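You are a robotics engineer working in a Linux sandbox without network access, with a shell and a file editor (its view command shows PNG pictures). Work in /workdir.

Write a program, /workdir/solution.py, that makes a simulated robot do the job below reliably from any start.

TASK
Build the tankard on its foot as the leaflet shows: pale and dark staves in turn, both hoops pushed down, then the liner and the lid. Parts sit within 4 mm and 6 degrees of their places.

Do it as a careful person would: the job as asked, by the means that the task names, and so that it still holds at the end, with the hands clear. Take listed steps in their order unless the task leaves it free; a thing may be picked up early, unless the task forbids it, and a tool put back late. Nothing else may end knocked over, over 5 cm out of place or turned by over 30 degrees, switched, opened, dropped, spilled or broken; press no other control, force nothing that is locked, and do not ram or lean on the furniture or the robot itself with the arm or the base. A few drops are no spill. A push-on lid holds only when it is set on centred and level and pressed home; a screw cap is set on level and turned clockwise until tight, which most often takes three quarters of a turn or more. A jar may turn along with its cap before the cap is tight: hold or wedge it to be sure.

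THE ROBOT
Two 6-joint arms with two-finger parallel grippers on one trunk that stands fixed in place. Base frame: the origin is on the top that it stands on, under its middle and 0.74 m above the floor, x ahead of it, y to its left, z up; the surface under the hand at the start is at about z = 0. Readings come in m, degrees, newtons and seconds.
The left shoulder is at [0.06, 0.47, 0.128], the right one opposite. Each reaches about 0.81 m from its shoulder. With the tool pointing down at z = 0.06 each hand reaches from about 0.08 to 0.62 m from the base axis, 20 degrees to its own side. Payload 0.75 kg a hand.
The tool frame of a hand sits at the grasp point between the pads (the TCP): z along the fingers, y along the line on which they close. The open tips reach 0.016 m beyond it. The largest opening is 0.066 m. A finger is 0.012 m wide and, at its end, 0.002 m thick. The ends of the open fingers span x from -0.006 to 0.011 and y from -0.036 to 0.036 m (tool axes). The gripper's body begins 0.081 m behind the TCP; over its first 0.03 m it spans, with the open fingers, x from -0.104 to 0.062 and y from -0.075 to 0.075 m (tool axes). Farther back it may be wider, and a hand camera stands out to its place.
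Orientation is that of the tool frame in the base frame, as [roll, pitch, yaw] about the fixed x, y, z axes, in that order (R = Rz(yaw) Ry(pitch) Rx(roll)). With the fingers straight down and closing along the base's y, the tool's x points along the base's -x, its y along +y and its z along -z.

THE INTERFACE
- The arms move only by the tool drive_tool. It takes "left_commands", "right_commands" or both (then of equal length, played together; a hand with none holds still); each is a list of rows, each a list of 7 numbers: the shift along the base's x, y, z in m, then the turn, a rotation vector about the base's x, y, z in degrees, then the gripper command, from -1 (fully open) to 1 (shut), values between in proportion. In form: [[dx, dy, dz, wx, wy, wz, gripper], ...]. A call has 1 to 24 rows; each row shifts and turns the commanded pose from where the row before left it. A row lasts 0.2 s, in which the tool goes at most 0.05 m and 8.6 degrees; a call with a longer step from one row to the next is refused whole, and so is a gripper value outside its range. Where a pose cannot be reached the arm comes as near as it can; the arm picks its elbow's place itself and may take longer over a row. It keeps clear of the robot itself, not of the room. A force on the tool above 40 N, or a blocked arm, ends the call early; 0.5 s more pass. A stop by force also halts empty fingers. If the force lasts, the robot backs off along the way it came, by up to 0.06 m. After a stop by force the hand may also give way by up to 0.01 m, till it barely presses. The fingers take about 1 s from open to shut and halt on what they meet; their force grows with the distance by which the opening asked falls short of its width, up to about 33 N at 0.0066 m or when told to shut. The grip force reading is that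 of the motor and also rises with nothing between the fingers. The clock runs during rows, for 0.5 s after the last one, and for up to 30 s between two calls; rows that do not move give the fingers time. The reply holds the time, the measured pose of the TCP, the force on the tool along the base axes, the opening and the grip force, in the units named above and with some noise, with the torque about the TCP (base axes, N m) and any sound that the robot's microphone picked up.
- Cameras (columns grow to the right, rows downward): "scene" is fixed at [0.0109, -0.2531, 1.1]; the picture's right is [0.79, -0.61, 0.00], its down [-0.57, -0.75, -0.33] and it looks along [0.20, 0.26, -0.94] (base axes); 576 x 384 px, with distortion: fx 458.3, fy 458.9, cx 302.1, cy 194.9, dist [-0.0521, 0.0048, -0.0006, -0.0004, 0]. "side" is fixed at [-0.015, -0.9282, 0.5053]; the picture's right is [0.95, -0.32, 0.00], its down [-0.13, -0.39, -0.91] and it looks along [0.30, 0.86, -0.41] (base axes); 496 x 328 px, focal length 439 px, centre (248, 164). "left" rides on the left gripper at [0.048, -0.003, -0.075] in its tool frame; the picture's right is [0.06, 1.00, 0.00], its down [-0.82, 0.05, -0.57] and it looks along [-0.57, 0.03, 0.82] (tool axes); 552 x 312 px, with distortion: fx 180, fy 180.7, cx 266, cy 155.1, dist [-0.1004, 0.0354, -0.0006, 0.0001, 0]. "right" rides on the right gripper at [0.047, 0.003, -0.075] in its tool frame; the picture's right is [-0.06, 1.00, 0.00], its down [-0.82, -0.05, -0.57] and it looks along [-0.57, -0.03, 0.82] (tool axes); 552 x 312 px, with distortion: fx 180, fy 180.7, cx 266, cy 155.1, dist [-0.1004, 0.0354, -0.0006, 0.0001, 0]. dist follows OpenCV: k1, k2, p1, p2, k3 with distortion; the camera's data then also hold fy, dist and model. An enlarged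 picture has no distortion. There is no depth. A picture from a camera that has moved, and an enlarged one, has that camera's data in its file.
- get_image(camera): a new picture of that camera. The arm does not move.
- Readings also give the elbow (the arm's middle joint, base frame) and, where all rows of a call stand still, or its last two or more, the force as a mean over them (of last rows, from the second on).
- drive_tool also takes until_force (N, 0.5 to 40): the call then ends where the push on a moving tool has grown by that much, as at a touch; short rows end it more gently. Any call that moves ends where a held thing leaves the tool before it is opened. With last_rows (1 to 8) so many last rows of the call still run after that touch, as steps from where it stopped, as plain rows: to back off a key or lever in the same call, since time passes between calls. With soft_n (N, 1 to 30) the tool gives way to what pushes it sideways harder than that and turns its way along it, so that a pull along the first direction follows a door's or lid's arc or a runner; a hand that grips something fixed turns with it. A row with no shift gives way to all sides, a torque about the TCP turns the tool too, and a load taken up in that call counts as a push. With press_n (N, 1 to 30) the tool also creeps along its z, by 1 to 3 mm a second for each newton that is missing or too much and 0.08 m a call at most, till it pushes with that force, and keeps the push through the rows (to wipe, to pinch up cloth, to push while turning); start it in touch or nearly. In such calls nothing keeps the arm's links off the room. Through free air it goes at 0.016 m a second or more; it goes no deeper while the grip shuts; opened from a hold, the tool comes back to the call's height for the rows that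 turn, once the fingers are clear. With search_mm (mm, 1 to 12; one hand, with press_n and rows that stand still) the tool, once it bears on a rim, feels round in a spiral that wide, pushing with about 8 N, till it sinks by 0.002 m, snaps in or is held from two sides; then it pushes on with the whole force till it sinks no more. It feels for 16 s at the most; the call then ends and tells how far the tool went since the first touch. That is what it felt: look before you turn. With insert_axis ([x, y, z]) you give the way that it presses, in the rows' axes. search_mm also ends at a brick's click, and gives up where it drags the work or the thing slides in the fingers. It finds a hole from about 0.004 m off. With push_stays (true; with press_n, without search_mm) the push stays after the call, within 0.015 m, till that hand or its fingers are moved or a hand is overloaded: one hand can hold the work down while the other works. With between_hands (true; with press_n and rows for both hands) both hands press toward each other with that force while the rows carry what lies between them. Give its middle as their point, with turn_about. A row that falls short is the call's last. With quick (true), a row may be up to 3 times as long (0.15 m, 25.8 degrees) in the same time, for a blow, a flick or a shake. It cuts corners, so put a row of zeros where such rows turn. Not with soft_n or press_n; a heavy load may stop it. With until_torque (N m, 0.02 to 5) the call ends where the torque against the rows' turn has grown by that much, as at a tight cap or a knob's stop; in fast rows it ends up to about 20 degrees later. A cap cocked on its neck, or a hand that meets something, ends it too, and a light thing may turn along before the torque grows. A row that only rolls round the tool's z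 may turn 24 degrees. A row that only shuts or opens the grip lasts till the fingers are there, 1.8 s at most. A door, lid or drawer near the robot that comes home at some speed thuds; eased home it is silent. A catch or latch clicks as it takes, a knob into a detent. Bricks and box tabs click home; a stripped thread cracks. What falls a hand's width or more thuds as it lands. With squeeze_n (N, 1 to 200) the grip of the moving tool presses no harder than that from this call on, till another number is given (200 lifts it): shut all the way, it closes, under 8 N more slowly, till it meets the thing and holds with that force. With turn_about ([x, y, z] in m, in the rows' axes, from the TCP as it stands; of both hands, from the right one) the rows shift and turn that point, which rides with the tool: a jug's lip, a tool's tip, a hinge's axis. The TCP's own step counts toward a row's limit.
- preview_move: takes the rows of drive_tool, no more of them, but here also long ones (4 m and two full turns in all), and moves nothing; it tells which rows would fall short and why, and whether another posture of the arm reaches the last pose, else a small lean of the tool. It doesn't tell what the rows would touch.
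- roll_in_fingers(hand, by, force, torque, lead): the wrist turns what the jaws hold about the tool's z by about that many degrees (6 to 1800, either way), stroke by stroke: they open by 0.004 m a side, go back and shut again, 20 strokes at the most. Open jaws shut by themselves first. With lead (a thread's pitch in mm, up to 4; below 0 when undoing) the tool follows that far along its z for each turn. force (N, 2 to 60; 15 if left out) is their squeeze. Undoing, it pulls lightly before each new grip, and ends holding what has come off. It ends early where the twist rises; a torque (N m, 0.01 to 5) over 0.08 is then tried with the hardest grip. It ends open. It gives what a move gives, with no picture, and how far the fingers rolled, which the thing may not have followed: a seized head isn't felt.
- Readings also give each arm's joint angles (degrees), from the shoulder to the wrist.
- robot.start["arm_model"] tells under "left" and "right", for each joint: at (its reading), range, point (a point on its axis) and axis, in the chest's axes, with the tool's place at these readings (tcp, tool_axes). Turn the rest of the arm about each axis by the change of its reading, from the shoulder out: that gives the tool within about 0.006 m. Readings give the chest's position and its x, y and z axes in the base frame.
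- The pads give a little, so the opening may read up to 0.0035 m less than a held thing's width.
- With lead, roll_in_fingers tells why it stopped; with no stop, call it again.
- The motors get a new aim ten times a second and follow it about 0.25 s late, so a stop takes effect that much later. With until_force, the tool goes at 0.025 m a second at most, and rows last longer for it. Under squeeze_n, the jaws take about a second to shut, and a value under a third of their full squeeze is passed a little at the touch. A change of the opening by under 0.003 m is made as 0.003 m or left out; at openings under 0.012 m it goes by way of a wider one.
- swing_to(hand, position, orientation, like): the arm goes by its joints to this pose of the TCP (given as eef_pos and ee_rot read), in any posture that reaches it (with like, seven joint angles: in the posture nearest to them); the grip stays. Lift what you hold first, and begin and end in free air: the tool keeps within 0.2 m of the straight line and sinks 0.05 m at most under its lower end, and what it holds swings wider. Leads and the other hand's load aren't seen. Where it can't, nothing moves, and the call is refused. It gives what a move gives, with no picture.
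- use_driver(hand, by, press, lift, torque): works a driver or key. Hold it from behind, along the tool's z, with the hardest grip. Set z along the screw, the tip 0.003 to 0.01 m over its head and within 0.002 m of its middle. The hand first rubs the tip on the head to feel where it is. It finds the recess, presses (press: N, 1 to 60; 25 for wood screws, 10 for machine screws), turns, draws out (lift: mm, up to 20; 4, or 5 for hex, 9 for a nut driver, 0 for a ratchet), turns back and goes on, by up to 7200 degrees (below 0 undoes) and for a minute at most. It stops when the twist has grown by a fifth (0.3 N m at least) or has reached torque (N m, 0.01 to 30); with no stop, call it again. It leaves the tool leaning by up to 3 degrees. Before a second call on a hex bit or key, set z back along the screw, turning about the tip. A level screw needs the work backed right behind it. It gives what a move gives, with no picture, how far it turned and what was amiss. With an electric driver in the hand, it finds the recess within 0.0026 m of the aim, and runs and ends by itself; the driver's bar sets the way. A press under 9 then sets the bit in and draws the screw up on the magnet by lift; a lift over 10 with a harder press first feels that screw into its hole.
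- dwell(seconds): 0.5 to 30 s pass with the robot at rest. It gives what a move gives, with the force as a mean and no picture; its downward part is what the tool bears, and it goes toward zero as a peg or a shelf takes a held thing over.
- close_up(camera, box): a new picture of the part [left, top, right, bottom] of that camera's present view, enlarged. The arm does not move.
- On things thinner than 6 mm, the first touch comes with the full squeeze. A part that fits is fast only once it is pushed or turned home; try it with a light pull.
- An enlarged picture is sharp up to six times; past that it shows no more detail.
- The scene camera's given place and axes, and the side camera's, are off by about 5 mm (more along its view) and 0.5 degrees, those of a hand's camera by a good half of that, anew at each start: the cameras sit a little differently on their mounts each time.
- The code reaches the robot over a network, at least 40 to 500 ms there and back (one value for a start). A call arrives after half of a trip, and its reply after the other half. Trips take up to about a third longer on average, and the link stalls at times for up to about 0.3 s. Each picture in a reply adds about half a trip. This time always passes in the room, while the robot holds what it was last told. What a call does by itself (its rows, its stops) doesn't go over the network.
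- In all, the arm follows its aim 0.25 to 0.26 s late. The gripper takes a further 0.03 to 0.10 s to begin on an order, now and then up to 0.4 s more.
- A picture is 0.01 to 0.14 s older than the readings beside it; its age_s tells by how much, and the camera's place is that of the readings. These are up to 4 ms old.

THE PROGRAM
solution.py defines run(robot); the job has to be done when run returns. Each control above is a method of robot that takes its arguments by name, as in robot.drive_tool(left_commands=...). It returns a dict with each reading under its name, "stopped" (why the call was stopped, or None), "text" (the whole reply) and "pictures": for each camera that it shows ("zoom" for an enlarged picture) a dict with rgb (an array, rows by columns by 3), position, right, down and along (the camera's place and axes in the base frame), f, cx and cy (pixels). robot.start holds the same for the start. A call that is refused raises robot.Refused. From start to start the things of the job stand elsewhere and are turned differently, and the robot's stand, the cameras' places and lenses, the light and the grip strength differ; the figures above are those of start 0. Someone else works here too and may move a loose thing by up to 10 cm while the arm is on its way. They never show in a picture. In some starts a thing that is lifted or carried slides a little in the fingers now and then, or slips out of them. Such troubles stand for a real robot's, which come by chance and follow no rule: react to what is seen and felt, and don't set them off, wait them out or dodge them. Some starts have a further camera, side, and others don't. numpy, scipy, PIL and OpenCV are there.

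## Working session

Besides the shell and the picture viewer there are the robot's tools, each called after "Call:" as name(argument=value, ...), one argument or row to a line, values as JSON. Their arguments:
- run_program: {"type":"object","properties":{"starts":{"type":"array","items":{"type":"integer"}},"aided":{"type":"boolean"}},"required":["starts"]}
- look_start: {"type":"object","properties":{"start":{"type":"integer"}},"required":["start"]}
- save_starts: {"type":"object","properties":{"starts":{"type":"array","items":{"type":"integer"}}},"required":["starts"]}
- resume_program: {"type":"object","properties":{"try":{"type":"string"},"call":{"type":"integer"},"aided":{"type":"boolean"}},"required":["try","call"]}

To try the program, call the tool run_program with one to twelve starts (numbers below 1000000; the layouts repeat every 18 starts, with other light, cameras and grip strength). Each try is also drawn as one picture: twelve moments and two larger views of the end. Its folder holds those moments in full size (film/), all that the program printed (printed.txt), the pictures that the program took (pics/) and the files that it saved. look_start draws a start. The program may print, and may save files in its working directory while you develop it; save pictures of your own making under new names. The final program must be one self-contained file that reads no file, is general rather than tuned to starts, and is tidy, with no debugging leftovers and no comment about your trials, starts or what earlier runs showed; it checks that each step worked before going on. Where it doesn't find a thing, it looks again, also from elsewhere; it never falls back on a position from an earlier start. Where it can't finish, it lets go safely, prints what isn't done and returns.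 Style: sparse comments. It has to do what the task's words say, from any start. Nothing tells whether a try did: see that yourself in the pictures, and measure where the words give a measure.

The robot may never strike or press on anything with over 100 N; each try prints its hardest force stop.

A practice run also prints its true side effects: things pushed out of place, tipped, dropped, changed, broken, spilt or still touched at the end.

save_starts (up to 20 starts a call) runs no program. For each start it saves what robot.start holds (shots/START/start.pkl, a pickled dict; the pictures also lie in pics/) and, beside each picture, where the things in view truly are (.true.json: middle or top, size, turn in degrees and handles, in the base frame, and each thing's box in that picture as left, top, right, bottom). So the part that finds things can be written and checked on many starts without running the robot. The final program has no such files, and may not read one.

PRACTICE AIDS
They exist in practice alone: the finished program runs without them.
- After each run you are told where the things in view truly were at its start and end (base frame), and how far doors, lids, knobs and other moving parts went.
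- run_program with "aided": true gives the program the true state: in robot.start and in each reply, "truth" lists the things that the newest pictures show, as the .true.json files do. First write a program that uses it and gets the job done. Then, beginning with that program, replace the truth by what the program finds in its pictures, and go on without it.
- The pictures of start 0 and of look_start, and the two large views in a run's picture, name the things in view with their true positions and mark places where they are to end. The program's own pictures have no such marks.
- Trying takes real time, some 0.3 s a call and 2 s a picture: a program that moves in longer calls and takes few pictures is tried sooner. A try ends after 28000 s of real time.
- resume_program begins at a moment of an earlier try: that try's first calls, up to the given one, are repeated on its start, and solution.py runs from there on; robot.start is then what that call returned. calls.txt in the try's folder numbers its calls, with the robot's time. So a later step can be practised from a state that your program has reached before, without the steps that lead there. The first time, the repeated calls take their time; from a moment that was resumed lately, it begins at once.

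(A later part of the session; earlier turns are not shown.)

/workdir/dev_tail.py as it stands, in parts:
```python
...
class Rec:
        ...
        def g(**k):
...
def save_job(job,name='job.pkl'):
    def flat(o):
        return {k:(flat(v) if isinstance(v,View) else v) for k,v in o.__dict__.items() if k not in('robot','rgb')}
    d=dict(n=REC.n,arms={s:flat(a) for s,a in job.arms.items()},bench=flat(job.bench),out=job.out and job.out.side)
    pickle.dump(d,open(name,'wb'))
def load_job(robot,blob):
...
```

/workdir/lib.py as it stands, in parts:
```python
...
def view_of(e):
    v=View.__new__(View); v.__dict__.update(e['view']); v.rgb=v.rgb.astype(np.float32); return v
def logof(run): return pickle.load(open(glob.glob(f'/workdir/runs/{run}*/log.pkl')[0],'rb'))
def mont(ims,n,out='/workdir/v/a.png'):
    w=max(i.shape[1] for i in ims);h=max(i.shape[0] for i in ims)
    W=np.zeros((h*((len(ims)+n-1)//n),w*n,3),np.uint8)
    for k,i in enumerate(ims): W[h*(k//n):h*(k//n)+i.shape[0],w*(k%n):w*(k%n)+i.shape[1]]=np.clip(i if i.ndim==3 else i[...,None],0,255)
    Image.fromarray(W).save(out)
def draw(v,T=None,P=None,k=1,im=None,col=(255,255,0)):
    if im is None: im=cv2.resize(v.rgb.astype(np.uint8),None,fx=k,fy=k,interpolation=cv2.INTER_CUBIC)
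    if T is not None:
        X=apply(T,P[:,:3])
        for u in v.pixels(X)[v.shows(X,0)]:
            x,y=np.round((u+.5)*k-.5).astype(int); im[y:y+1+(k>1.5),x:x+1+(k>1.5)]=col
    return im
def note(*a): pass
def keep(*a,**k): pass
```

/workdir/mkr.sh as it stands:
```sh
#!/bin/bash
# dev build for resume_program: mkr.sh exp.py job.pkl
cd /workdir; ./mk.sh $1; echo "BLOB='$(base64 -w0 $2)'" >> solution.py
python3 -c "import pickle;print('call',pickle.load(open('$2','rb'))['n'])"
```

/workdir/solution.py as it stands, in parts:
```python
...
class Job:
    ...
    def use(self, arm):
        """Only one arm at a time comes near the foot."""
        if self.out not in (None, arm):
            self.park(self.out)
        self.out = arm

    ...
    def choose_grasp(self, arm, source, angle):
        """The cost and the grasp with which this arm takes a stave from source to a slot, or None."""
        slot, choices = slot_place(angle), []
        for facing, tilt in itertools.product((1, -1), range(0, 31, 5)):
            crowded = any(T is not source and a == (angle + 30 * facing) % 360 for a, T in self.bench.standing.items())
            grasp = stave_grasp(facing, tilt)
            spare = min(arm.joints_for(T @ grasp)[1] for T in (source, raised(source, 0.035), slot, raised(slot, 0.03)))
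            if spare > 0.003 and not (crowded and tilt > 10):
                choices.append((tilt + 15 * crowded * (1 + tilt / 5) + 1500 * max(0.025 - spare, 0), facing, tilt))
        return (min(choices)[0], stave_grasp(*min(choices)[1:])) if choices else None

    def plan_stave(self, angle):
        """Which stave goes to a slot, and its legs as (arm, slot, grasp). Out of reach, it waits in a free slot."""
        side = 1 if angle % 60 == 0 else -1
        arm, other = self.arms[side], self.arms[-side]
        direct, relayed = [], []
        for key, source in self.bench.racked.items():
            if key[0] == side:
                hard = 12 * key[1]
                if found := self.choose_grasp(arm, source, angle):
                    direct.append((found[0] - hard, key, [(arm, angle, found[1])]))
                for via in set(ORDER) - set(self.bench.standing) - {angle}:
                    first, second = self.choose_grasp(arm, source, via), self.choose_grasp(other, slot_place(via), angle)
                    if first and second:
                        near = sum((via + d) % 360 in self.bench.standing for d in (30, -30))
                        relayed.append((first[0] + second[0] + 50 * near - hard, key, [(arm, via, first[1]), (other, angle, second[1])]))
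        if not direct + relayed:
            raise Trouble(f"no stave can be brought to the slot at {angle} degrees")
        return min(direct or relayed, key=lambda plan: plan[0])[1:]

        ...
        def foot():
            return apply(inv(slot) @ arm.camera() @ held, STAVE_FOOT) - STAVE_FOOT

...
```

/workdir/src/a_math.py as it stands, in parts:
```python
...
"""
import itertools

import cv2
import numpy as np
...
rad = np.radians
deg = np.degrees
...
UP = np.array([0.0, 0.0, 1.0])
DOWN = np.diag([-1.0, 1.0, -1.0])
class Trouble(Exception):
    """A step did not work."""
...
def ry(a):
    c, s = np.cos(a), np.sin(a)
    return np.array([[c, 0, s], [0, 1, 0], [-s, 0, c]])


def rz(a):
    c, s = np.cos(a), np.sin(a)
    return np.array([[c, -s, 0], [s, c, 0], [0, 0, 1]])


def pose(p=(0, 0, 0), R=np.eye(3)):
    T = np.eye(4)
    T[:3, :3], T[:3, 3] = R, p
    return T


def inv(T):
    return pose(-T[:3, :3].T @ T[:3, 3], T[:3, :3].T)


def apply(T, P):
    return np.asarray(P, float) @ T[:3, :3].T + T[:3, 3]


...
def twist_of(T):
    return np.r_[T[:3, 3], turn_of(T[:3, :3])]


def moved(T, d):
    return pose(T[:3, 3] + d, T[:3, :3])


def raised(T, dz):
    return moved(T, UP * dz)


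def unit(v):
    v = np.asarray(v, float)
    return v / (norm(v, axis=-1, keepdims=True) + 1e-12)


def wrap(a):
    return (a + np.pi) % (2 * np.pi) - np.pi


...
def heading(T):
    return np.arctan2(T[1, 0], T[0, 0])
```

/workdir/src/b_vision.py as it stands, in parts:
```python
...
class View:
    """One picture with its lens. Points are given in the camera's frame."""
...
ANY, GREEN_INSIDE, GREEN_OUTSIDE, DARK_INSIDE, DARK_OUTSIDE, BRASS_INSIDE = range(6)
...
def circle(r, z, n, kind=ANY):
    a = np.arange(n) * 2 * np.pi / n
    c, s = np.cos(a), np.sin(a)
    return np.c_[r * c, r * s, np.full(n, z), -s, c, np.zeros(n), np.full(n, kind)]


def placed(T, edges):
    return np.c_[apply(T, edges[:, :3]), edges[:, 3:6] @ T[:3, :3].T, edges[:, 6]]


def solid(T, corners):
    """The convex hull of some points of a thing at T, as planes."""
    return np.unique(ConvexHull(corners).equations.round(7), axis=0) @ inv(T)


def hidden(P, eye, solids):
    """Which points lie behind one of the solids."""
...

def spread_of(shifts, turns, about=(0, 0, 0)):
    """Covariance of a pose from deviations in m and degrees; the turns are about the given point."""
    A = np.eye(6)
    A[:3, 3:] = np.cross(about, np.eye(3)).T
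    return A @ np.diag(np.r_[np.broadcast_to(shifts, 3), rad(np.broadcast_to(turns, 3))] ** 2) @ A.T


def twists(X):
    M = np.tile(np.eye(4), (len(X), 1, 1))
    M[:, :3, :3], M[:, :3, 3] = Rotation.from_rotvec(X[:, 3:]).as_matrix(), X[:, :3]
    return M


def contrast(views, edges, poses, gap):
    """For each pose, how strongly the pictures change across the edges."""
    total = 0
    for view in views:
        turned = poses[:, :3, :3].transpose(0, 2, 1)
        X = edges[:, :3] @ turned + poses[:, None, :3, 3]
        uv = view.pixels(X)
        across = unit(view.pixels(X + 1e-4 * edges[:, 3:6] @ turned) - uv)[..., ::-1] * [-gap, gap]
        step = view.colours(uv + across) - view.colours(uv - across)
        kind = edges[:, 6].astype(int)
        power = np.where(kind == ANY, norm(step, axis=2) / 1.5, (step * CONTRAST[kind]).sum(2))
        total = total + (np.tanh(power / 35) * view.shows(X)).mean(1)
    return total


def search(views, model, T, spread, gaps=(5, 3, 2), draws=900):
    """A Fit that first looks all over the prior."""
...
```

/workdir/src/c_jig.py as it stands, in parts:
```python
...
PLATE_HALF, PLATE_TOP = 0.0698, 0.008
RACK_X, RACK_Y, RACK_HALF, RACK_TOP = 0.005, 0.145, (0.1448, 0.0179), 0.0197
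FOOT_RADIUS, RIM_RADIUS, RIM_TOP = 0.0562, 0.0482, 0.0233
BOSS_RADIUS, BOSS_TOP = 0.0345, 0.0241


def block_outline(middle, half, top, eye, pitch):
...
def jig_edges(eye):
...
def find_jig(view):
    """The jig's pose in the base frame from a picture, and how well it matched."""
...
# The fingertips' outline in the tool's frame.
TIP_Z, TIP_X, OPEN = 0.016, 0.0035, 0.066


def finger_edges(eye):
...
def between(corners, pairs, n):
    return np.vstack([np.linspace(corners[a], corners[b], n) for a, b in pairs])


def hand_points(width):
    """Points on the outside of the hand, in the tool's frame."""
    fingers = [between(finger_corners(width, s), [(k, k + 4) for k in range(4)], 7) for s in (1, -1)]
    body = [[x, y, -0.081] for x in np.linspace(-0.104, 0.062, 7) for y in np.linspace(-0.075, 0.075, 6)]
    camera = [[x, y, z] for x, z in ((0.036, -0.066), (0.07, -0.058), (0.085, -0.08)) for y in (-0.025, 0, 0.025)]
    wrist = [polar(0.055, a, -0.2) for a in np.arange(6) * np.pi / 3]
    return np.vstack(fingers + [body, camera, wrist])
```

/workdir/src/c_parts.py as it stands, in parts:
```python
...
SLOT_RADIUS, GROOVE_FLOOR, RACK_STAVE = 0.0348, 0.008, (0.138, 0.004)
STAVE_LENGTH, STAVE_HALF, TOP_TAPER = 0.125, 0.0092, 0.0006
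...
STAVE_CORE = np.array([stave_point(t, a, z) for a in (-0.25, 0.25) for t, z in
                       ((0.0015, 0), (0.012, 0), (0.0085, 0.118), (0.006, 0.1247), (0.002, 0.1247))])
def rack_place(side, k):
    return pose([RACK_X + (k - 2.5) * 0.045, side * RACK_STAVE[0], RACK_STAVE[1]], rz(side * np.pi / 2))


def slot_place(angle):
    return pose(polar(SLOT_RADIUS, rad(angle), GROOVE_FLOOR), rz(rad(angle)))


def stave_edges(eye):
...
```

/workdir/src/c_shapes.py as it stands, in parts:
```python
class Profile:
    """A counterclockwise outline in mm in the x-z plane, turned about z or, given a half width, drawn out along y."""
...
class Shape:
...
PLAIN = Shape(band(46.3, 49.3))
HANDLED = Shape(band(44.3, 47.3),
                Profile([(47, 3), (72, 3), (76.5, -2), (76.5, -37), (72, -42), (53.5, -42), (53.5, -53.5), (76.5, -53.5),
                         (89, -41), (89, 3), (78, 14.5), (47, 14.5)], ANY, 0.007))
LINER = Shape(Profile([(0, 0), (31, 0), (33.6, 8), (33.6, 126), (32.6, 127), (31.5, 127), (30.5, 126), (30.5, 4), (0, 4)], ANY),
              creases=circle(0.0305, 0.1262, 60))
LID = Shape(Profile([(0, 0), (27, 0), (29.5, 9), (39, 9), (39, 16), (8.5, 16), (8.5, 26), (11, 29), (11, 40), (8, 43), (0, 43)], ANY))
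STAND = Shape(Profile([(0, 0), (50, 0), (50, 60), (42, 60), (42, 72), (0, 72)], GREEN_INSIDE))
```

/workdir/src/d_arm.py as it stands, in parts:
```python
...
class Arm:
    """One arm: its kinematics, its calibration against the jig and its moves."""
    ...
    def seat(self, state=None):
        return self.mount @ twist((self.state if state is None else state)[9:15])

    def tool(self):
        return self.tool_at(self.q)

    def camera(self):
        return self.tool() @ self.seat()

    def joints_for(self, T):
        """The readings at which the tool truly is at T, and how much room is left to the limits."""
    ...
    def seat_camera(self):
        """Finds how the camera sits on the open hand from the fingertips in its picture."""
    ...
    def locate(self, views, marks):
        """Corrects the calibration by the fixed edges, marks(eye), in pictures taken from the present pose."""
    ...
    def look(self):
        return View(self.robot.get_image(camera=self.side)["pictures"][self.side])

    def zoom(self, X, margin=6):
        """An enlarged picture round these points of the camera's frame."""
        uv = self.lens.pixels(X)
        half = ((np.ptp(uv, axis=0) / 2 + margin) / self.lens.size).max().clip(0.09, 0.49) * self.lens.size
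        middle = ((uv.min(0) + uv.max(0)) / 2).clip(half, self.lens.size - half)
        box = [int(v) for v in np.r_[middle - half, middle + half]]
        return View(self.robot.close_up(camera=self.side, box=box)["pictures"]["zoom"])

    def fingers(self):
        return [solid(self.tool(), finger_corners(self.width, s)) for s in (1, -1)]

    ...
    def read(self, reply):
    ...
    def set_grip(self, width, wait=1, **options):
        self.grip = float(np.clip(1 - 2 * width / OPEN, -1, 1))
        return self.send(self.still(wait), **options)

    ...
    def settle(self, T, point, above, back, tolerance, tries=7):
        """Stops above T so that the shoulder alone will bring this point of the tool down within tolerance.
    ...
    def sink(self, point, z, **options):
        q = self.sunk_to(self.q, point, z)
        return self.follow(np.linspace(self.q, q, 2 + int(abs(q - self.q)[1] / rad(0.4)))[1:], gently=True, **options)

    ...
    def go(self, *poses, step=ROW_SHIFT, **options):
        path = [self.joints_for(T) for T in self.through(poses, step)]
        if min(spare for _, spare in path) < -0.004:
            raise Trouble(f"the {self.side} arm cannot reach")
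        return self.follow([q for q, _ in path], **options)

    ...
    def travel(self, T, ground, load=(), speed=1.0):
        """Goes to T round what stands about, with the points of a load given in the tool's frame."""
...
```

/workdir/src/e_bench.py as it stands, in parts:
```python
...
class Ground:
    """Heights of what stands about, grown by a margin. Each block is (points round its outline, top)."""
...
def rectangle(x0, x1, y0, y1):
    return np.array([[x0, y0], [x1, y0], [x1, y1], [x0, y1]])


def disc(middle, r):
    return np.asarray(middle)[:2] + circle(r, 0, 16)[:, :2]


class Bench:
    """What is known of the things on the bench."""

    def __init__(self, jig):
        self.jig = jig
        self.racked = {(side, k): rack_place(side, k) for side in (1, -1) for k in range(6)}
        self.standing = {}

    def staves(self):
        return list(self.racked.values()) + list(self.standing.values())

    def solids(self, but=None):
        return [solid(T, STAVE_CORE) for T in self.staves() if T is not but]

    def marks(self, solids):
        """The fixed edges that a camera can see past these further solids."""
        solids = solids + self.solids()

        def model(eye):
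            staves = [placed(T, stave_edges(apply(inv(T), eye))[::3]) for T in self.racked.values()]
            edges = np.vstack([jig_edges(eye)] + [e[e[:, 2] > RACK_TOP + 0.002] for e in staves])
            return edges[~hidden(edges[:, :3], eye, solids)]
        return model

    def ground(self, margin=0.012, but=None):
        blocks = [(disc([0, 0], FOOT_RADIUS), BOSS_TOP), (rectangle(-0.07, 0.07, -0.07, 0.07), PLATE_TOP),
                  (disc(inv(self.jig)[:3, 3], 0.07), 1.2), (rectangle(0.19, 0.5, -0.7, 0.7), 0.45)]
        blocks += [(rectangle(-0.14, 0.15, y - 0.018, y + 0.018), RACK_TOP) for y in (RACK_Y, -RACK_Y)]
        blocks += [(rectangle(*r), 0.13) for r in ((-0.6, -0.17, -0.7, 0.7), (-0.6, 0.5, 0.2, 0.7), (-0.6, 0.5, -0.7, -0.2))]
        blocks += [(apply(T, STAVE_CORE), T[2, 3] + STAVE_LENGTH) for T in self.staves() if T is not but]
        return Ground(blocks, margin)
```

View /workdir/v/a.png

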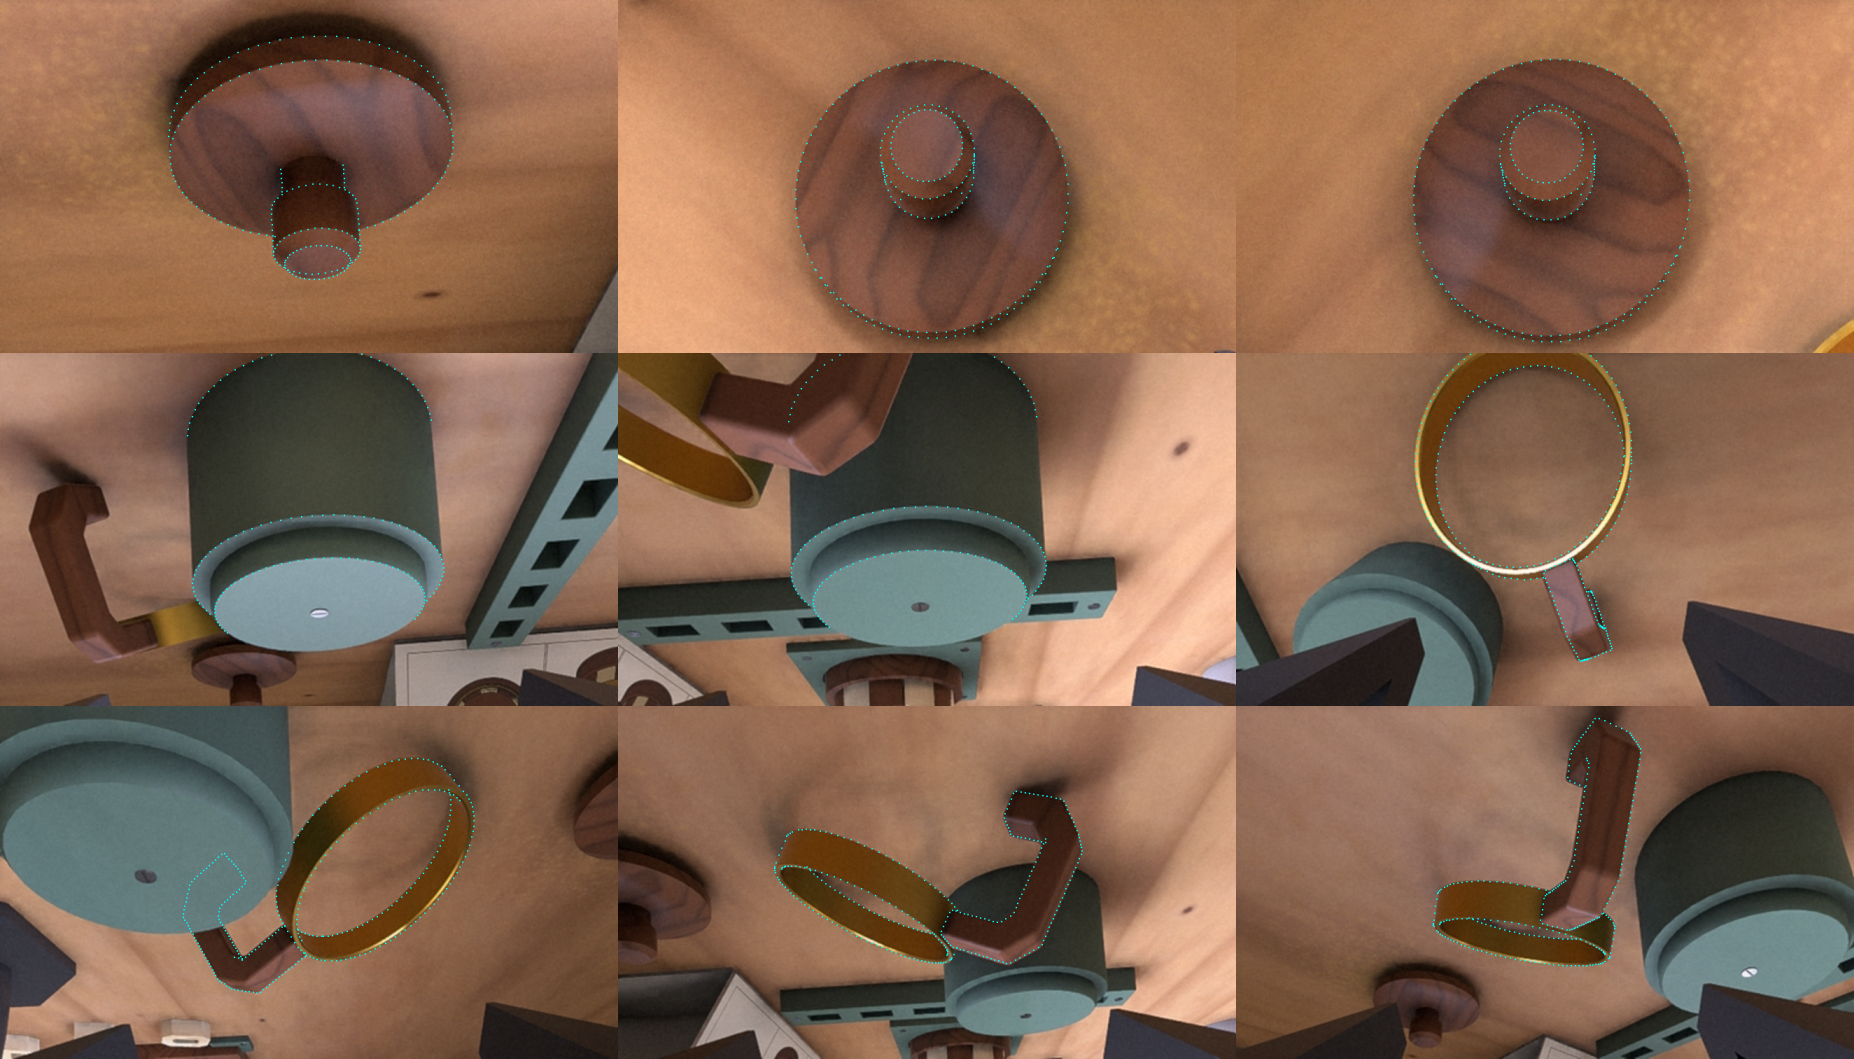

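```bash
cd /workdir; python3 - <<'E'
p='src/b_vision.py'; s=open(p).read()
a=s.index("def spread_of"); b=s.index("def twists")
s=s[:a]+'''def spread_of(shifts, turns, frame=np.eye(4)):
    """Covariance of a pose from deviations in m and degrees, given in a frame that is fixed to the thing."""
    A = np.kron(np.eye(2), frame[:3, :3])
    A[:3, 3:] = np.cross(frame[:3, 3], frame[:3, :3].T).T
    return A @ np.diag(np.r_[np.broadcast_to(shifts, 3), rad(np.broadcast_to(turns, 3))] ** 2) @ A.T


'''+s[b:]
open(p,'w').write(s)

p='src/c_shapes.py'; s=open(p).read()
a=s.index("LID = Shape")
s=s[:a]+'''LID = Shape(Profile([(0, 0), (27, 0), (29.5, 8), (39, 8), (39, 14), (8.6, 14), (8.6, 25), (12, 28), (12, 40), (9, 43), (0, 43)], ANY))
STAVE = SimpleNamespace(edges=stave_edges, points=between(STAVE_CORE, [(0, 4), (1, 2), (5, 9), (6, 7)], 8))
'''
open(p,'w').write(s)
p='src/a_math.py'; s=open(p).read()
s=s.replace("import itertools\n","import itertools\nfrom types import SimpleNamespace\n"); open(p,'w').write(s)
p='src/c_jig.py'; s=open(p).read()
s=s.replace("TIP_Z, TIP_X, OPEN = 0.016, 0.0035, 0.066\n","TIP_Z, TIP_X, OPEN = 0.016, 0.0035, 0.066\nTIPS = np.array([TIP_X, 0, 0.019])\n")
s=s.replace("BOSS_RADIUS, BOSS_TOP = 0.0345, 0.0241\n","BOSS_RADIUS, BOSS_TOP = 0.0345, 0.0241\nSTAND, STAND_RADIUS, STAND_SHOULDER, STAND_TOP = np.array([-0.035, -0.262, 0]), 0.0493, 0.059, 0.07\n")
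open(p,'w').write(s)

p='src/e_bench.py'; s=open(p).read()
a=s.index("class Bench")
s=s[:a]+'''class Bench:
    """What is known of the things on the bench."""

    def __init__(self, jig):
        self.jig = jig
        self.racked = {(side, k): rack_place(side, k) for side in (1, -1) for k in range(6)}
        self.standing, self.loose, self.fitted = {}, {}, {}

    def things(self, but=None):
        staves = [(STAVE, T) for T in (*self.racked.values(), *self.standing.values())]
        parts = [(PARTS[name].shape, T) for name, T in (*self.loose.items(), *self.fitted.items())]
        return [(shape, T) for shape, T in staves + parts if T is not but]

    def solids(self, but=None):
        return [solid(pose(STAND), posts(STAND_RADIUS, STAND_TOP))] + [
            solid(T, STAVE_CORE if shape is STAVE else shape.points)
            for shape, T in self.things(but) if shape not in (PLAIN, HANDLED)]

    def marks(self, solids):
        """The fixed edges that a camera can see past these further solids."""
        solids = solids + self.solids()

        def model(eye):
            staves = [placed(T, stave_edges(apply(inv(T), eye))[::3]) for T in self.racked.values()]
            edges = np.vstack([jig_edges(eye)] + [e[e[:, 2] > RACK_TOP + 0.002] for e in staves])
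            return edges[~hidden(edges[:, :3], eye, solids)]
        return model

    def ground(self, margin=0.012, but=None):
        base = inv(self.jig)
        blocks = [(disc([0, 0], FOOT_RADIUS), BOSS_TOP), (rectangle(-0.07, 0.07, -0.07, 0.07), PLATE_TOP),
                  (disc(STAND, STAND_RADIUS), STAND_TOP), (disc(base[:3, 3], 0.065), 1.2)]
        for side in (1, -1):
            mount = apply(base, [0.06, 0.47 * side, 0])
            blocks += [(rectangle(-0.14, 0.15, side * RACK_Y - 0.018, side * RACK_Y + 0.018), RACK_TOP),
                       (disc(mount, 0.11), 0.04), (disc(mount, 0.065), 0.2), (rectangle(-0.6, 0.5, side * 0.56, side * 0.7), 0.12)]
        # The leaflet leans back behind the jig; the next kit lies to the left.
        blocks += [(rectangle(0.155 + d, 0.5, -0.215, 0.215), 1.65 * (d + 0.02)) for d in np.arange(0, 0.17, 0.02)]
        blocks += [(rectangle(-0.13, 0.14, 0.39, 0.7), 0.05), (rectangle(0.14, 0.5, 0.47, 0.7), 0.3), (rectangle(0.37, 0.5, -0.7, 0.7), 0.5)]
        for shape, T in self.things(but):
            points = apply(T, shape.points)
            blocks.append((points, points[:, 2].max()))
        return Ground(blocks, margin)
'''
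s=s.replace('''def disc(middle, r):
    return np.asarray(middle)[:2] + circle(r, 0, 16)[:, :2]
''','''def disc(middle, r):
    return np.asarray(middle)[:2] + circle(r, 0, 16)[:, :2]


def posts(r, top):
    return np.vstack([circle(r, z, 16)[:, :3] for z in (0, top)])
''')
open(p,'w').write(s)
E
cat > src/c_task.py <<'E'


def pinch(middle, depth, azimuth, tilt):
    """The tool with its shut tips some depth past a point. Its camera is on the side of azimuth, and it leans that way."""
    R = rz(rad(azimuth + 180)) @ DOWN @ ry(-rad(tilt))
    return pose(middle + depth * R[:, 2] - R @ TIPS, R)


def wall_grasps(radius, top, bite, most):
    return [(tilt, pinch([radius, 0, top], bite / np.cos(rad(tilt)), azimuth, tilt))
            for azimuth in (90, -90) for tilt in range(0, most + 1, 5)]


class Part:
    """A loose part: its grasps with their costs, the opening and width for them, its place, and the height at which it enters."""

    def __init__(self, shape, grasps, opening, width, home, mouth):
        self.shape, self.grasps, self.opening, self.width, self.home, self.mouth = shape, grasps, opening, width, home, mouth
        self.yaws = rad([0] if shape is HANDLED else range(0, 360, 15))


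STAVE_TOP = GROOVE_FLOOR + STAVE_LENGTH
PARTS = {
    "plain hoop": Part(PLAIN, wall_grasps(0.0478, 0.016, 0.007, 20), 0.028, 0.003,
                       pose(UP * (GROOVE_FLOOR + 0.036)), STAVE_TOP),
    "handle hoop": Part(HANDLED, [(abs(tilt - 30), pinch([0.082, 0, 0.002], 0.01, 0, tilt)) for tilt in range(15, 56, 5)],
                        0.04, 0.014, pose(UP * (GROOVE_FLOOR + 0.096), rz(rad(-90))), STAVE_TOP),
    "liner": Part(LINER, wall_grasps(0.032, 0.127, 0.014, 40), 0.026, 0.003, pose(UP * BOSS_TOP), STAVE_TOP),
    "lid": Part(LID, [(tilt, pinch([0, 0, 0.034], 0.009, 0, tilt)) for tilt in range(0, 36, 5)],
                0.05, 0.023, pose(UP * (BOSS_TOP + 0.127 - 0.008)), BOSS_TOP + 0.127),
}
E
cat > src/f_staves.py <<'E'


# ----------------------------------------------------------------- the job

STAVE_FOOT = np.array([0.0065, 0.0, 0.0])
# The far half first. The row grows at both ends.
ORDER = (30, 60, 90, 0, 330, 300, 270, 240, 210, 180, 120, 150)


class Job:
    def __init__(self, robot):
        self.robot = robot
        self.arms = {1: Arm(robot, "left"), -1: Arm(robot, "right")}
        jig, score = find_jig(View(robot.start["pictures"]["scene"]))
        self.bench = Bench(jig)
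        for arm in self.arms.values():
            arm.jig = jig
        self.out = None

    def sign(self, arm):
        return 1 if arm.side == "left" else -1

    def park(self, arm):
        arm.travel(pose([-0.1, 0.33 * self.sign(arm), 0.22], DOWN), self.bench.ground())

    def use(self, arm):
        """Only one arm at a time comes near the foot."""
        if self.out not in (None, arm):
            self.park(self.out)
        self.out = arm

    def fix(self, arm, views=(), solids=()):
        view = arm.look()
        before = arm.tool()
        fit = arm.locate([view, *views], self.bench.marks(arm.fingers() + list(solids)))
        note('fix', arm.side, fit and (fit.count, round(fit.share, 2)), twist_of(inv(before) @ arm.tool()) * [1e3, 1e3, 1e3, 57, 57, 57])
        return fit

    def calibrate(self):
        for side, arm in self.arms.items():
            arm.seat_camera()
            arm.go(raised(arm.tool(), 0.015), pose([-0.1, 0.33 * side, 0.24], DOWN))
        for side, arm in self.arms.items():
            self.use(arm)
            for x, y, z, yaw, tilt in ((-0.06, 0.13, 0.21, 0, 0), (-0.03, 0.1, 0.2, -60, 0), (-0.1, 0.1, 0.19, -10, 20),
                                       (-0.02, 0.06, 0.17, -130, 5), (-0.04, 0.02, 0.16, -50, 25)):
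                T = pose([x, y * side, z], rz(rad(yaw * side)) @ DOWN @ ry(-rad(tilt)))
                if arm.joints_for(T)[1] > 0:
                    arm.travel(T, self.bench.ground(0.02))
                    self.fix(arm)

    def see(self, arm, shape, T, spread, solids):
        """Fits a thing that is thought to be at T; gives the fit, in the camera's frame, and the picture."""
        seen = inv(arm.camera()) @ T
        view = arm.zoom(apply(seen, shape.points))
        solids = [planes @ T for planes in solids + arm.fingers()]

        def model(eye):
            edges = shape.edges(eye)
            return edges[~hidden(edges[:, :3], eye, solids)]
        fit = search([view], model, seen, spread)
        note('see', fit.count, round(fit.share, 2), fit.x * [1e3, 1e3, 1e3, 57, 57, 57])
        keep('see', view, T=fit.T, T0=seen, E=model(inv(fit.T)[:3, 3]), cam=arm.camera())
        return fit, view

    def see_held(self, arm, shape):
        """Measures how the thing sits in the fingers, and where the hand is."""
        T = arm.tool() @ arm.held
        spread = spread_of([0.002, 0.0012, 0.002], [1, 3, 1.5], inv(arm.held) @ pose(TIPS - [0, 0, 0.005]))
        fit, view = self.see(arm, shape, T, spread, self.bench.solids())
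        if fit.share < 0.4:
            raise Trouble("not seen in the fingers")
        arm.held = arm.seat() @ fit.T
        self.fix(arm, [view], [] if shape in (PLAIN, HANDLED) else [solid(arm.tool() @ arm.held, shape.points)])

    def grip(self, arm, source, grasp, back):
        """Closes in on a thing from back and takes it."""
        T = source @ grasp
        arm.go(moved(T, back * 0.009), step=0.015)
        arm.settle(T, TIPS, 0, back * 0.007, 0.001)
        if abs(apply(arm.tool(), TIPS)[2] - apply(T, TIPS)[2]) > 0.002:
            arm.sink(TIPS, apply(T, TIPS)[2])
        arm.set_grip(0, wait=4)
        note('width', arm.width * 1e3, (apply(arm.tool(), TIPS) - apply(T, TIPS)) * 1e3)
        arm.held = inv(arm.tool()) @ source

    def enter(self, arm, shape, mouth, point, wait, back, depth, tolerance):
        """Brings the held thing from its pose wait into an opening at mouth, till its point is some depth down."""
        level = apply(mouth, point)[2]

        def sunk():
            return level - apply(arm.tool() @ arm.held, point)[2]

        arm.travel(wait @ inv(arm.held), self.bench.ground(), [apply(arm.held, shape.points)], speed=0.7)
        for attempt in range(5):
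            self.see_held(arm, shape)
            lead, to_tool = apply(arm.held, point), inv(arm.held)
            arm.go(moved(mouth, back + UP * 0.008) @ to_tool, step=0.01)
            arm.settle(mouth @ to_tool, lead, 0.007, back, tolerance)
            for push in (0.004, 0.006):
                arm.sink(lead, level - depth - push, rest=2)
                note('entry', (apply(arm.tool() @ arm.held, point) - apply(mouth, point)) * 1e3)
                if sunk() > depth:
                    return
            arm.go(raised(arm.tool(), 0.008), wait @ to_tool, step=0.01, gently=True)
        raise Trouble("it does not go in")

    def lower(self, arm, home, point):
        """Takes the held thing down to its place; tells how far its point has stayed above."""
        def short():
            return (apply(arm.tool() @ arm.held, point) - apply(home, point))[2]

        arm.go(raised(home, -0.001) @ inv(arm.held), step=0.004, rest=2)
        note('seat', twist_of(inv(home) @ arm.tool() @ arm.held) * [1e3, 1e3, 1e3, 57, 57, 57], arm.force)
        if short() > 0.0015:
            arm.sink(apply(arm.held, point), apply(home, point)[2] - 0.003, rest=2)
            note('seat', twist_of(inv(home) @ arm.tool() @ arm.held) * [1e3, 1e3, 1e3, 57, 57, 57], arm.force)
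        return short()

    def let_go(self, arm, opening):
        arm.set_grip(opening, wait=3)
        arm.held, T = None, arm.tool()
        arm.go(moved(T, unit(UP - T[:3, 2]) * 0.035), step=0.012, gently=True)

    # -- the staves

    def stave_grasp(self, arm, source, angle):
        """The cost and the grasp with which this arm takes a stave from source to a slot, or None."""
        slot, choices = slot_place(angle), []
        for side, tilt in itertools.product((1, -1), range(0, 31, 5)):
            crowded = any(T is not source and a == (angle + 30 * side) % 360 for a, T in self.bench.standing.items())
            grasp = pinch([0.0045, 0, STAVE_LENGTH - 0.013], 0.004, 90 * side, tilt)
            spare = min(arm.joints_for(T @ grasp)[1] for T in (source, raised(source, 0.035), slot, raised(slot, 0.03)))
            if spare > 0.003:
                choices.append((tilt + crowded * (tilt + 3) + 1500 * max(0.025 - spare, 0), grasp))
        return min(choices, key=lambda choice: choice[0], default=None)

    def plan_stave(self, angle):
        """Which stave goes to a slot, and its legs as (arm, slot, grasp). Out of reach, it waits in a free slot."""
        side = 1 if angle % 60 == 0 else -1
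        arm, other = self.arms[side], self.arms[-side]
        staves = [(12 * key[1], key, source) for key, source in self.bench.racked.items() if key[0] == side]
        plans = [(found[0] - far, key, [(arm, angle, found[1])])
                 for far, key, source in staves if (found := self.stave_grasp(arm, source, angle))]
        for via in set(ORDER) - set(self.bench.standing) - {angle} if not plans else ():
            second = self.stave_grasp(other, slot_place(via), angle)
            near = sum((via + d) % 360 in self.bench.standing for d in (30, -30))
            plans += [(first[0] + second[0] + 50 * near - far, key, [(arm, via, first[1]), (other, angle, second[1])])
                      for far, key, source in staves if second and (first := self.stave_grasp(arm, source, via))]
        if not plans:
            raise Trouble(f"no stave can be brought to the slot at {angle} degrees")
        return min(plans, key=lambda plan: plan[0])[1:]

    def pick_stave(self, arm, source, grasp):
        back = unit(UP - (source @ grasp)[:3, 2])
        arm.set_grip(0.03)
        arm.travel(moved(source @ grasp, back * 0.035), self.bench.ground())
        self.fix(arm)
        self.grip(arm, source, grasp, back)
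        arm.go(raised(arm.tool(), 0.034), step=0.01, gently=True)

    def place_stave(self, arm, angle):
        slot = slot_place(angle)
        aside = slot[:3, 1] * sum(s for s in (1, -1) if (angle + 30 * s) % 360 not in self.bench.standing)
        away = slot[:3, 0] + aside if aside.any() else 2 * slot[:3, 0]
        mouth = moved(slot, UP * (BOSS_TOP - GROOVE_FLOOR) + aside * 0.0008)
        self.enter(arm, STAVE, mouth, STAVE_FOOT, moved(mouth, UP * 0.016 + away * 0.012), (UP + away) * 0.004, 0.004, 0.0006)
        self.lower(arm, moved(slot, -aside * 0.0004), STAVE_FOOT)
        self.let_go(arm, 0.024)
        self.see(arm, STAVE, slot, spread_of([0.0005, 0.0015, 0.004], 1.5), self.bench.solids())
        self.bench.standing[angle] = slot

    def build_staves(self):
        for angle in ORDER:
            key, legs = self.plan_stave(angle)
            note('PLAN', angle, key, [(a.side, v, round(deg(np.arccos(-g[2, 2])))) for a, v, g in legs])
            shelf = self.bench.racked
            for arm, slot, grasp in legs:
                self.use(arm)
                self.pick_stave(arm, shelf[key], grasp)
                del shelf[key]
                self.place_stave(arm, slot)
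                shelf, key = self.bench.standing, slot

    # -- the loose parts

    def strain(self, arm, poses, ground, width):
        """A cost for reaching these poses of the tool with room to spare."""
        spare = min(arm.joints_for(T)[1] for T in poses)
        if spare < 0.002:
            return np.inf
        depth = max(ground.depth(apply(T, hand_points(width))).max() for T in poses)
        return np.inf if depth > ground.margin else 1000 * max(0.03 - spare, 0) + 4000 * depth

    def easiest(self, arm, part, T, grasp, lifts, ground):
        """The cost and the pose of the best way round to hold a part at T."""
        return min(((self.strain(arm, [raised(T, z) @ pose(R=rz(a)) @ grasp for z in lifts], ground, part.opening)
                     + 3 * abs(wrap(arm.joints_for(T @ pose(R=rz(a)) @ grasp)[0][5])), T @ pose(R=rz(a)))
                    for a in part.yaws), key=lambda choice: choice[0])

    def plan_part(self, arm, name):
        """The grasp, the part's pose as that grasp meets it, and its pose at its place."""
        part, T = PARTS[name], self.bench.loose[name]
        ground, plans = self.bench.ground(0.008, but=T), []
        for cost, grasp in part.grasps:
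            there, home = self.easiest(arm, part, part.home, grasp, [part.mouth - part.home[2, 3] + 0.025], ground)
            if there < np.inf:
                here, source = self.easiest(arm, part, T, grasp, [0, 0.04], ground)
                plans.append((cost + here + there, grasp, source, home))
        return min(plans, key=lambda plan: plan[0], default=(np.inf,))

    def pick_part(self, arm, name):
        part = PARTS[name]
        arm.set_grip(part.opening)
        cost, grasp, source, home = self.plan_part(arm, name)
        note('PLAN', name, cost, deg(np.arccos(-grasp[2, 2])), deg(heading(source)), deg(heading(home)))
        back = unit(UP - (source @ grasp)[:3, 2])
        arm.travel(moved(source @ grasp, back * 0.04), self.bench.ground())
        fit, _ = self.see(arm, part.shape, source, spread_of([0.003, 0.003, 0.0015], [1, 1, 2]), self.bench.solids(self.bench.loose[name]))
        self.grip(arm, arm.camera() @ fit.T, grasp, back)
        del self.bench.loose[name]
        arm.go(raised(arm.tool(), 0.035), step=0.01, gently=True)
        return home

    def inspect(self, arm, name, T):
        part = PARTS[name]
        ground, target = self.bench.ground(), apply(T, part.shape.middle)
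        views = [pinch(target, -0.09, self.sign(arm) * azimuth, tilt) for azimuth in (90, 120, 150) for tilt in (50, 60)]
        arm.travel(min(views, key=lambda V: self.strain(arm, [V], ground, arm.width)), ground)
        self.fix(arm)
        core = solid(np.eye(4), posts(0.0425, STAVE_TOP - 0.002))
        fit, _ = self.see(arm, part.shape, T, spread_of([0.001, 0.001, 0.02], [3, 3, 3]), [core])
        note('INSPECT', name, twist_of(inv(part.home) @ arm.camera() @ fit.T) * [1e3, 1e3, 1e3, 57, 57, 57])
        return arm.camera() @ fit.T
E
cat > e8.py <<'E'

def main(robot):
    job=load_job(robot,BLOB); B=job.bench; B.fitted={}
    R=rz(rad(-160))@ry(rad(-28))
    B.loose={'plain hoop':pose([-0.201,0.326,0]),'liner':pose([0.009,0.284,0]),'lid':pose([0.178,-0.322,0]),'handle hoop':pose(np.array([0.019,-0.343,0.016])-R@[.021,0,-.019],R)}
    try:
      for name,side in (('plain hoop',1),('handle hoop',-1),('liner',1),('lid',-1)):
        arm=job.arms[side]; job.use(arm); part=PARTS[name]
        home=job.pick_part(arm,name)
        mouth=raised(home,part.mouth-home[2,3])
        job.enter(arm,part.shape,mouth,np.zeros(3),raised(mouth,0.02),UP*0.005,0.004,0.0008)
        if name!='plain hoop': job.lower(arm,home,np.zeros(3))
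        job.let_go(arm,part.width+0.018)
        B.fitted[name]=home
        job.inspect(arm,name,home)
        save_job(job,name.split()[0]+'.pkl')
      job.park(arm)
    except Trouble as e:
        note('TROUBLE',str(e)); keep('fail',job.out.look(),cam=job.out.camera())
E
cat >> lib.py <<'E'
def sheet(run,n=3,sel=slice(None),k=1,out='/workdir/v/a.png'):
    ims=[]
    for e in logof(run)[sel]:
        im=draw(view_of(e),e.get('T'),e.get('E'),k,col=(0,255,255)); cv2.putText(im,f"{e['n']} {e['tag']}",(5,20),0,.6,(255,255,0),2); ims.append(im)
    mont(ims,n,out)
E
./mkr.sh e8.py runs/013_start0/job.pkl
```

```text
call 324
```

Call:
resume_program(
  try="013_start0",
  call=324,
)

```text
start 0: the program ran to its end; ended at 782 s after 133 calls; force stops 0; side effects: none; picture: runs/016_start0/film.png
truly, at the start (base frame, m): pale stave middle [0.212, 0.105, 0.067], turned -180.0 degrees; pale stave middle [0.257, 0.105, 0.067], turned -180.0 degrees; pale stave middle [0.302, 0.105, 0.067], turned -180.0 degrees; pale stave middle [0.347, 0.105, 0.067], turned -180.0 degrees; pale stave middle [0.392, 0.105, 0.067], turned -180.0 degrees; pale stave middle [0.437, 0.105, 0.067], turned -180.0 degrees; dark stave middle [0.213, -0.184, 0.067], turned 0.0 degrees; dark stave middle [0.258, -0.184, 0.067], turned 0.0 degrees; dark stave middle [0.303, -0.184, 0.067], turned 0.0 degrees; dark stave middle [0.348, -0.184, 0.067], turned 0.0 degrees; dark stave middle [0.393, -0.184, 0.067], turned 0.0 degrees; dark stave middle [0.438, -0.184, 0.067], turned 0.0 degrees; plain hoop middle [0.119, 0.286, 0.008], turned 166.0 degrees; handle hoop middle [0.339, -0.383, 0.016], turned -160.0 degrees; steel liner middle [0.329, 0.244, 0.064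], turned 71.0 degrees; tankard lid middle [0.498, -0.362, 0.022], turned -164.0 degrees
truly, at the end (base frame, m): pale stave middle [0.299, -0.005, 0.071], turned -150.0 degrees; pale stave middle [0.279, -0.041, 0.071], turned -88.0 degrees; pale stave middle [0.301, -0.076, 0.071], turned -29.0 degrees; pale stave middle [0.341, -0.075, 0.071], turned 31.0 degrees; pale stave middle [0.362, -0.039, 0.071], turned 91.0 degrees; pale stave middle [0.341, -0.005, 0.071], turned 151.0 degrees; dark stave middle [0.284, -0.02, 0.071], turned -119.0 degrees; dark stave middle [0.285, -0.061, 0.071], turned -59.0 degrees; dark stave middle [0.321, -0.081, 0.071], turned 2.0 degrees; dark stave middle [0.356, -0.06, 0.071], turned 61.0 degrees; dark stave middle [0.32, 0.001, 0.071], turned -179.0 degrees; dark stave middle [0.356, -0.019, 0.071], turned 121.0 degrees; plain hoop middle [0.32, -0.041, 0.052], turned 151.0 degrees; handle hoop middle [0.32, -0.058, 0.096], turned -89.0 degrees; steel liner middle [0.321, -0.041, 0.088], turned 36.0 degrees; tankard lid middle [0.32, -0.04, 0.165], turned -114.0 degrees
```

```bash
cd /workdir; cut -c1-220 runs/016*/log.txt; python3 -c "
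exec(open('/workdir/lib.py').read()); sheet('016')"
```

```text
[326] PLAN plain hoop 12.35 10.00 180.00 165.00
[328] see 96 0.60 [ 0.4   1.25 -1.65  1.78 -0.18 -0.02]
[330] settle [-0.02 -0.61 -0.  ] 0.07 [ 0.2  -0.16  0.13 -0.56 -0.15  0.71] [1 1 1 1 1 1]
[331] width 2.50 [-0.48  0.14 -0.42]
[335] see 68 0.58 [ 0.58 -0.69 -2.63 -0.53 -1.87  0.5 ]
[336] fix left (106, 0.46) [0.05 0.01 0.2  0.   0.05 0.01]
[338] settle [ 0.43 -0.92  0.  ] 3.08 [-0.02  0.38  0.04 -0.19 -0.14  0.04] [1 1 1 1 1 1]
[339] settle [-0.19 -0.64  0.  ] 3.23 [-0.15  0.2   0.34  0.19 -0.3  -0.09] [1 0 0 1 0 1]
[340] entry [-0.06  0.5  -9.66]
[344] fix left (87, 0.59) [ 0.94  0.26 -1.53 -0.15  0.11 -0.18]
[345] see 74 0.69 [-0.65  0.65 -1.14 -0.77 -0.44 -1.9 ]
[345] INSPECT plain hoop [  0.46  -0.8   -1.14   0.48  -1.18 162.25]
[347] PLAN handle hoop 3.30 30.00 -160.00 -90.00
[349] see 180 0.77 [ 2.33  0.73  1.35  0.04 -0.65 -0.36]
[351] settle [-1.07  0.33 -0.  ] 0.49 [-0.01 -0.18  0.06  0.12  0.19 -0.18] [1 1 1 1 1 1]
[352] settle [ 0.57  0.01 -0.  ] 2.15 [-0.1  -0.3  -0.19  0.14  0.12 -0.19] [0 1 1 0 1 0]
[354] width 15.50 [-0.13  0.62 -2.12]
[357] see 94 0.68 [ 3.72 -0.25  0.83 -0.07  0.15 -0.25]
[358] fix right (135, 0.61) [ 0.23 -0.21 -0.25 -0.01  0.01  0.18]
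[360] settle [-0.13  0.18 -0.  ] 6.19 [ 0.13  0.06 -0.06 -0.4  -0.07 -0.13] [1 1 1 1 1 1]
[361] entry [1.01 0.21 0.98]
[362] entry [1.98 0.91 0.15]
[364] see 97 0.70 [ 0.29 -0.34  4.6  -0.44  3.    0.21]
[365] fix right (137, 0.61) [ 0.11  0.08 -0.02 -0.05  0.03  0.01]
[367] settle [-0.22  0.44 -0.  ] 5.62 [ 0.23  0.16 -0.2  -0.59  0.18  0.42] [1 1 1 1 1 1]
[368] entry [0.8  0.4  1.51]
[369] entry [1.42 0.9  0.7 ]
[371] see 90 0.64 [ 3.09 -0.57  5.1  -0.71  2.58  0.08]
[372] fix right (141, 0.69) [-0.17 -0.11 -0.11  0.   -0.    0.02]
[374] settle [ 0.89 -0.68 -0.  ] 7.17 [ 0.17  0.1  -0.38 -0.7   0.24  0.74] [1 1 1 1 1 1]
[375] settle [-0.74 -0.59 -0.  ] 6.74 [-0.02  0.02 -0.15 -0.25  0.43  0.25] [0 1 1 0 1 0]
[376] entry [1.03 0.29 3.24]
[377] entry [1.37 0.39 1.92]
[379] see 98 0.72 [-1.94  0.31  4.78  0.05  3.86 -0.09]
[380] fix right (143, 0.7) [ 0.15  0.18  0.12 -0.07  0.04  0.02]
[382] settle [-0.17 -0.81 -0.  ] 7.42 [ 0.06  0.14 -0.57 -0.55  0.82  0.47] [1 1 1 1 1 1]
[383] settle [-0.4   2.19 -0.  ] 6.74 [ 0.1   0.24 -0.31  0.27  0.43 -0.37] [1 0 0 1 0 1]
[384] settle [-0.24 -0.18 -0.  ] 5.22 [ 0.14  0.27 -0.3  -0.49  0.42  0.39] [1 0 0 1 0 1]
[385] entry [1.22 0.69 2.11]
[386] entry [2.25 0.26 0.27]
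[388] see 89 0.70 [-1.46 -0.5   5.78  0.24  4.51  0.58]
[389] fix right (145, 0.76) [-0.18 -0.03 -0.18  0.02 -0.01 -0.03]
[391] settle [ 0.4  -0.67 -0.  ] 8.01 [ 0.06  0.23 -0.74 -0.46  0.89  0.34] [1 1 1 1 1 1]
[392] entry [ 0.31 -0.05 -7.23]
[393] seat [ 0.39  3.24  9.52  0.63  0.3  -0.19] [ 2.5 -0.8 19.6]
[394] seat [0.94 3.38 8.88 0.64 0.59 0.04] [-1.9 -7.8 21.4]
[398] fix right (86, 0.58) [ 1.05 -0.02 -0.3   0.1   0.13  0.04]
[399] see 114 0.58 [-0.9   0.09 13.11 -1.24  4.22  2.72]
[399] INSPECT handle hoop [-0.9   0.09 13.11 -1.24  4.22  2.72]
[401] PLAN liner 31.92 30.00 -135.00 -165.00
[403] see 159 0.91 [ 0.43 -2.62  1.16 -0.17 -0.03 -0.  ]
[405] settle [-0.49 -0.53  0.  ] -1.35 [ 0.11  0.19 -0.03 -0.57  0.2   0.98] [1 1 1 1 1 1]
[406] width 3.70 [-1.08 -0.37 -1.45]
[409] see 129 0.91 [ 0.83  3.51  0.02  0.27  0.37 -0.6 ]
[410] fix left (74, 0.57) [-0.44 -0.36 -0.75  0.04 -0.12 -0.01]
[412] settle [-0.26 -0.8   0.  ] 0.62 [ 0.08  0.28  0.63 -0.32 -0.45  0.19] [1 1 1 1 1 1]
[413] entry [ 0.08 -1.34 -1.8 ]
[414] entry [-0.07 -3.04 -2.47]
[416] see 123 0.88 [-1.19  2.23  0.35  0.98  0.57 -0.24]
[417] fix left (85, 0.59) [-0.17 -0.06  1.26 -0.02  0.02  0.01]
[419] settle [-0.65 -0.53  0.  ] 2.00 [ 0.14  0.43  0.08 -0.45  0.14  0.62] [1 1 1 1 1 1]
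[420] entry [-1.95 -2.51  0.23]
[421] entry [-2.4  -3.82 -0.93]
[423] see 132 0.92 [-0.97 -6.    0.46 -2.82  0.48 -0.17]
[424] fix left (94, 0.64) [ 0.06 -0.18  0.57  0.01  0.04  0.01]
[426] settle [ 0.38  0.16 -0.  ] 5.98 [-0.08  0.11  0.02  0.11 -0.04  0.32] [1 1 1 1 1 1]
[427] entry [-1.1   0.15 -9.81]
[429] seat [-0.66  0.84  1.42  0.11  0.01 -0.16] [ 0.3 -1.8  7.5]
[433] fix left (66, 0.57) [-0.31 -0.4  -0.69  0.05  0.03  0.12]
[434] see 28 0.53 [-0.1   0.04  1.9   1.25 -0.32  0.  ]
[434] INSPECT liner [   0.11   -0.01    1.9    -0.22   -1.86 -164.13]
[436] PLAN lid 5.11 5.00 -165.00 -120.00
[438] see 90 0.79 [ 0.64  1.15  0.18  0.02 -0.07 -0.  ]
[440] settle [ 0.84 -1.18 -0.  ] 2.41 [-0.14 -0.25 -0.07 -0.04 -0.12  0.23] [1 1 1 1 1 1]
[441] settle [ 1.28 -0.07 -0.  ] 0.68 [-0.15 -0.02 -0.1   0.34 -0.2  -0.27] [1 0 0 1 0 1]
[442] settle [-0.38  0.01 -0.  ] 1.22 [-0.11 -0.07 -0.15  0.27  0.3   0.12] [0 1 1 0 1 0]
[443] width 22.60 [-0.93 -0.11 -0.98]
[446] see 66 0.86 [-0.42 -0.24 -0.37 -0.09  0.13 -0.01]
[447] fix right (138, 0.53) [-0.59  0.96  0.26 -0.   -0.15 -0.13]
[449] settle [-0.71  0.31  0.  ] 3.96 [-0.18  0.7  -0.59  0.45  0.73 -0.1 ] [1 1 1 1 1 1]
[450] entry [ 0.34  0.25 -7.85]
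[451] seat [ 0.01  0.38 -0.07  0.09 -0.24 -0.37] [ 9.6 16.   9. ]
[455] fix right None [0. 0. 0. 0. 0. 0.]
[456] see 95 0.90 [ 0.35  0.8   0.65 -0.01  0.06  1.9 ]
[456] INSPECT lid [   0.52   -0.7     0.65    0.05    0.04 -117.48]
```

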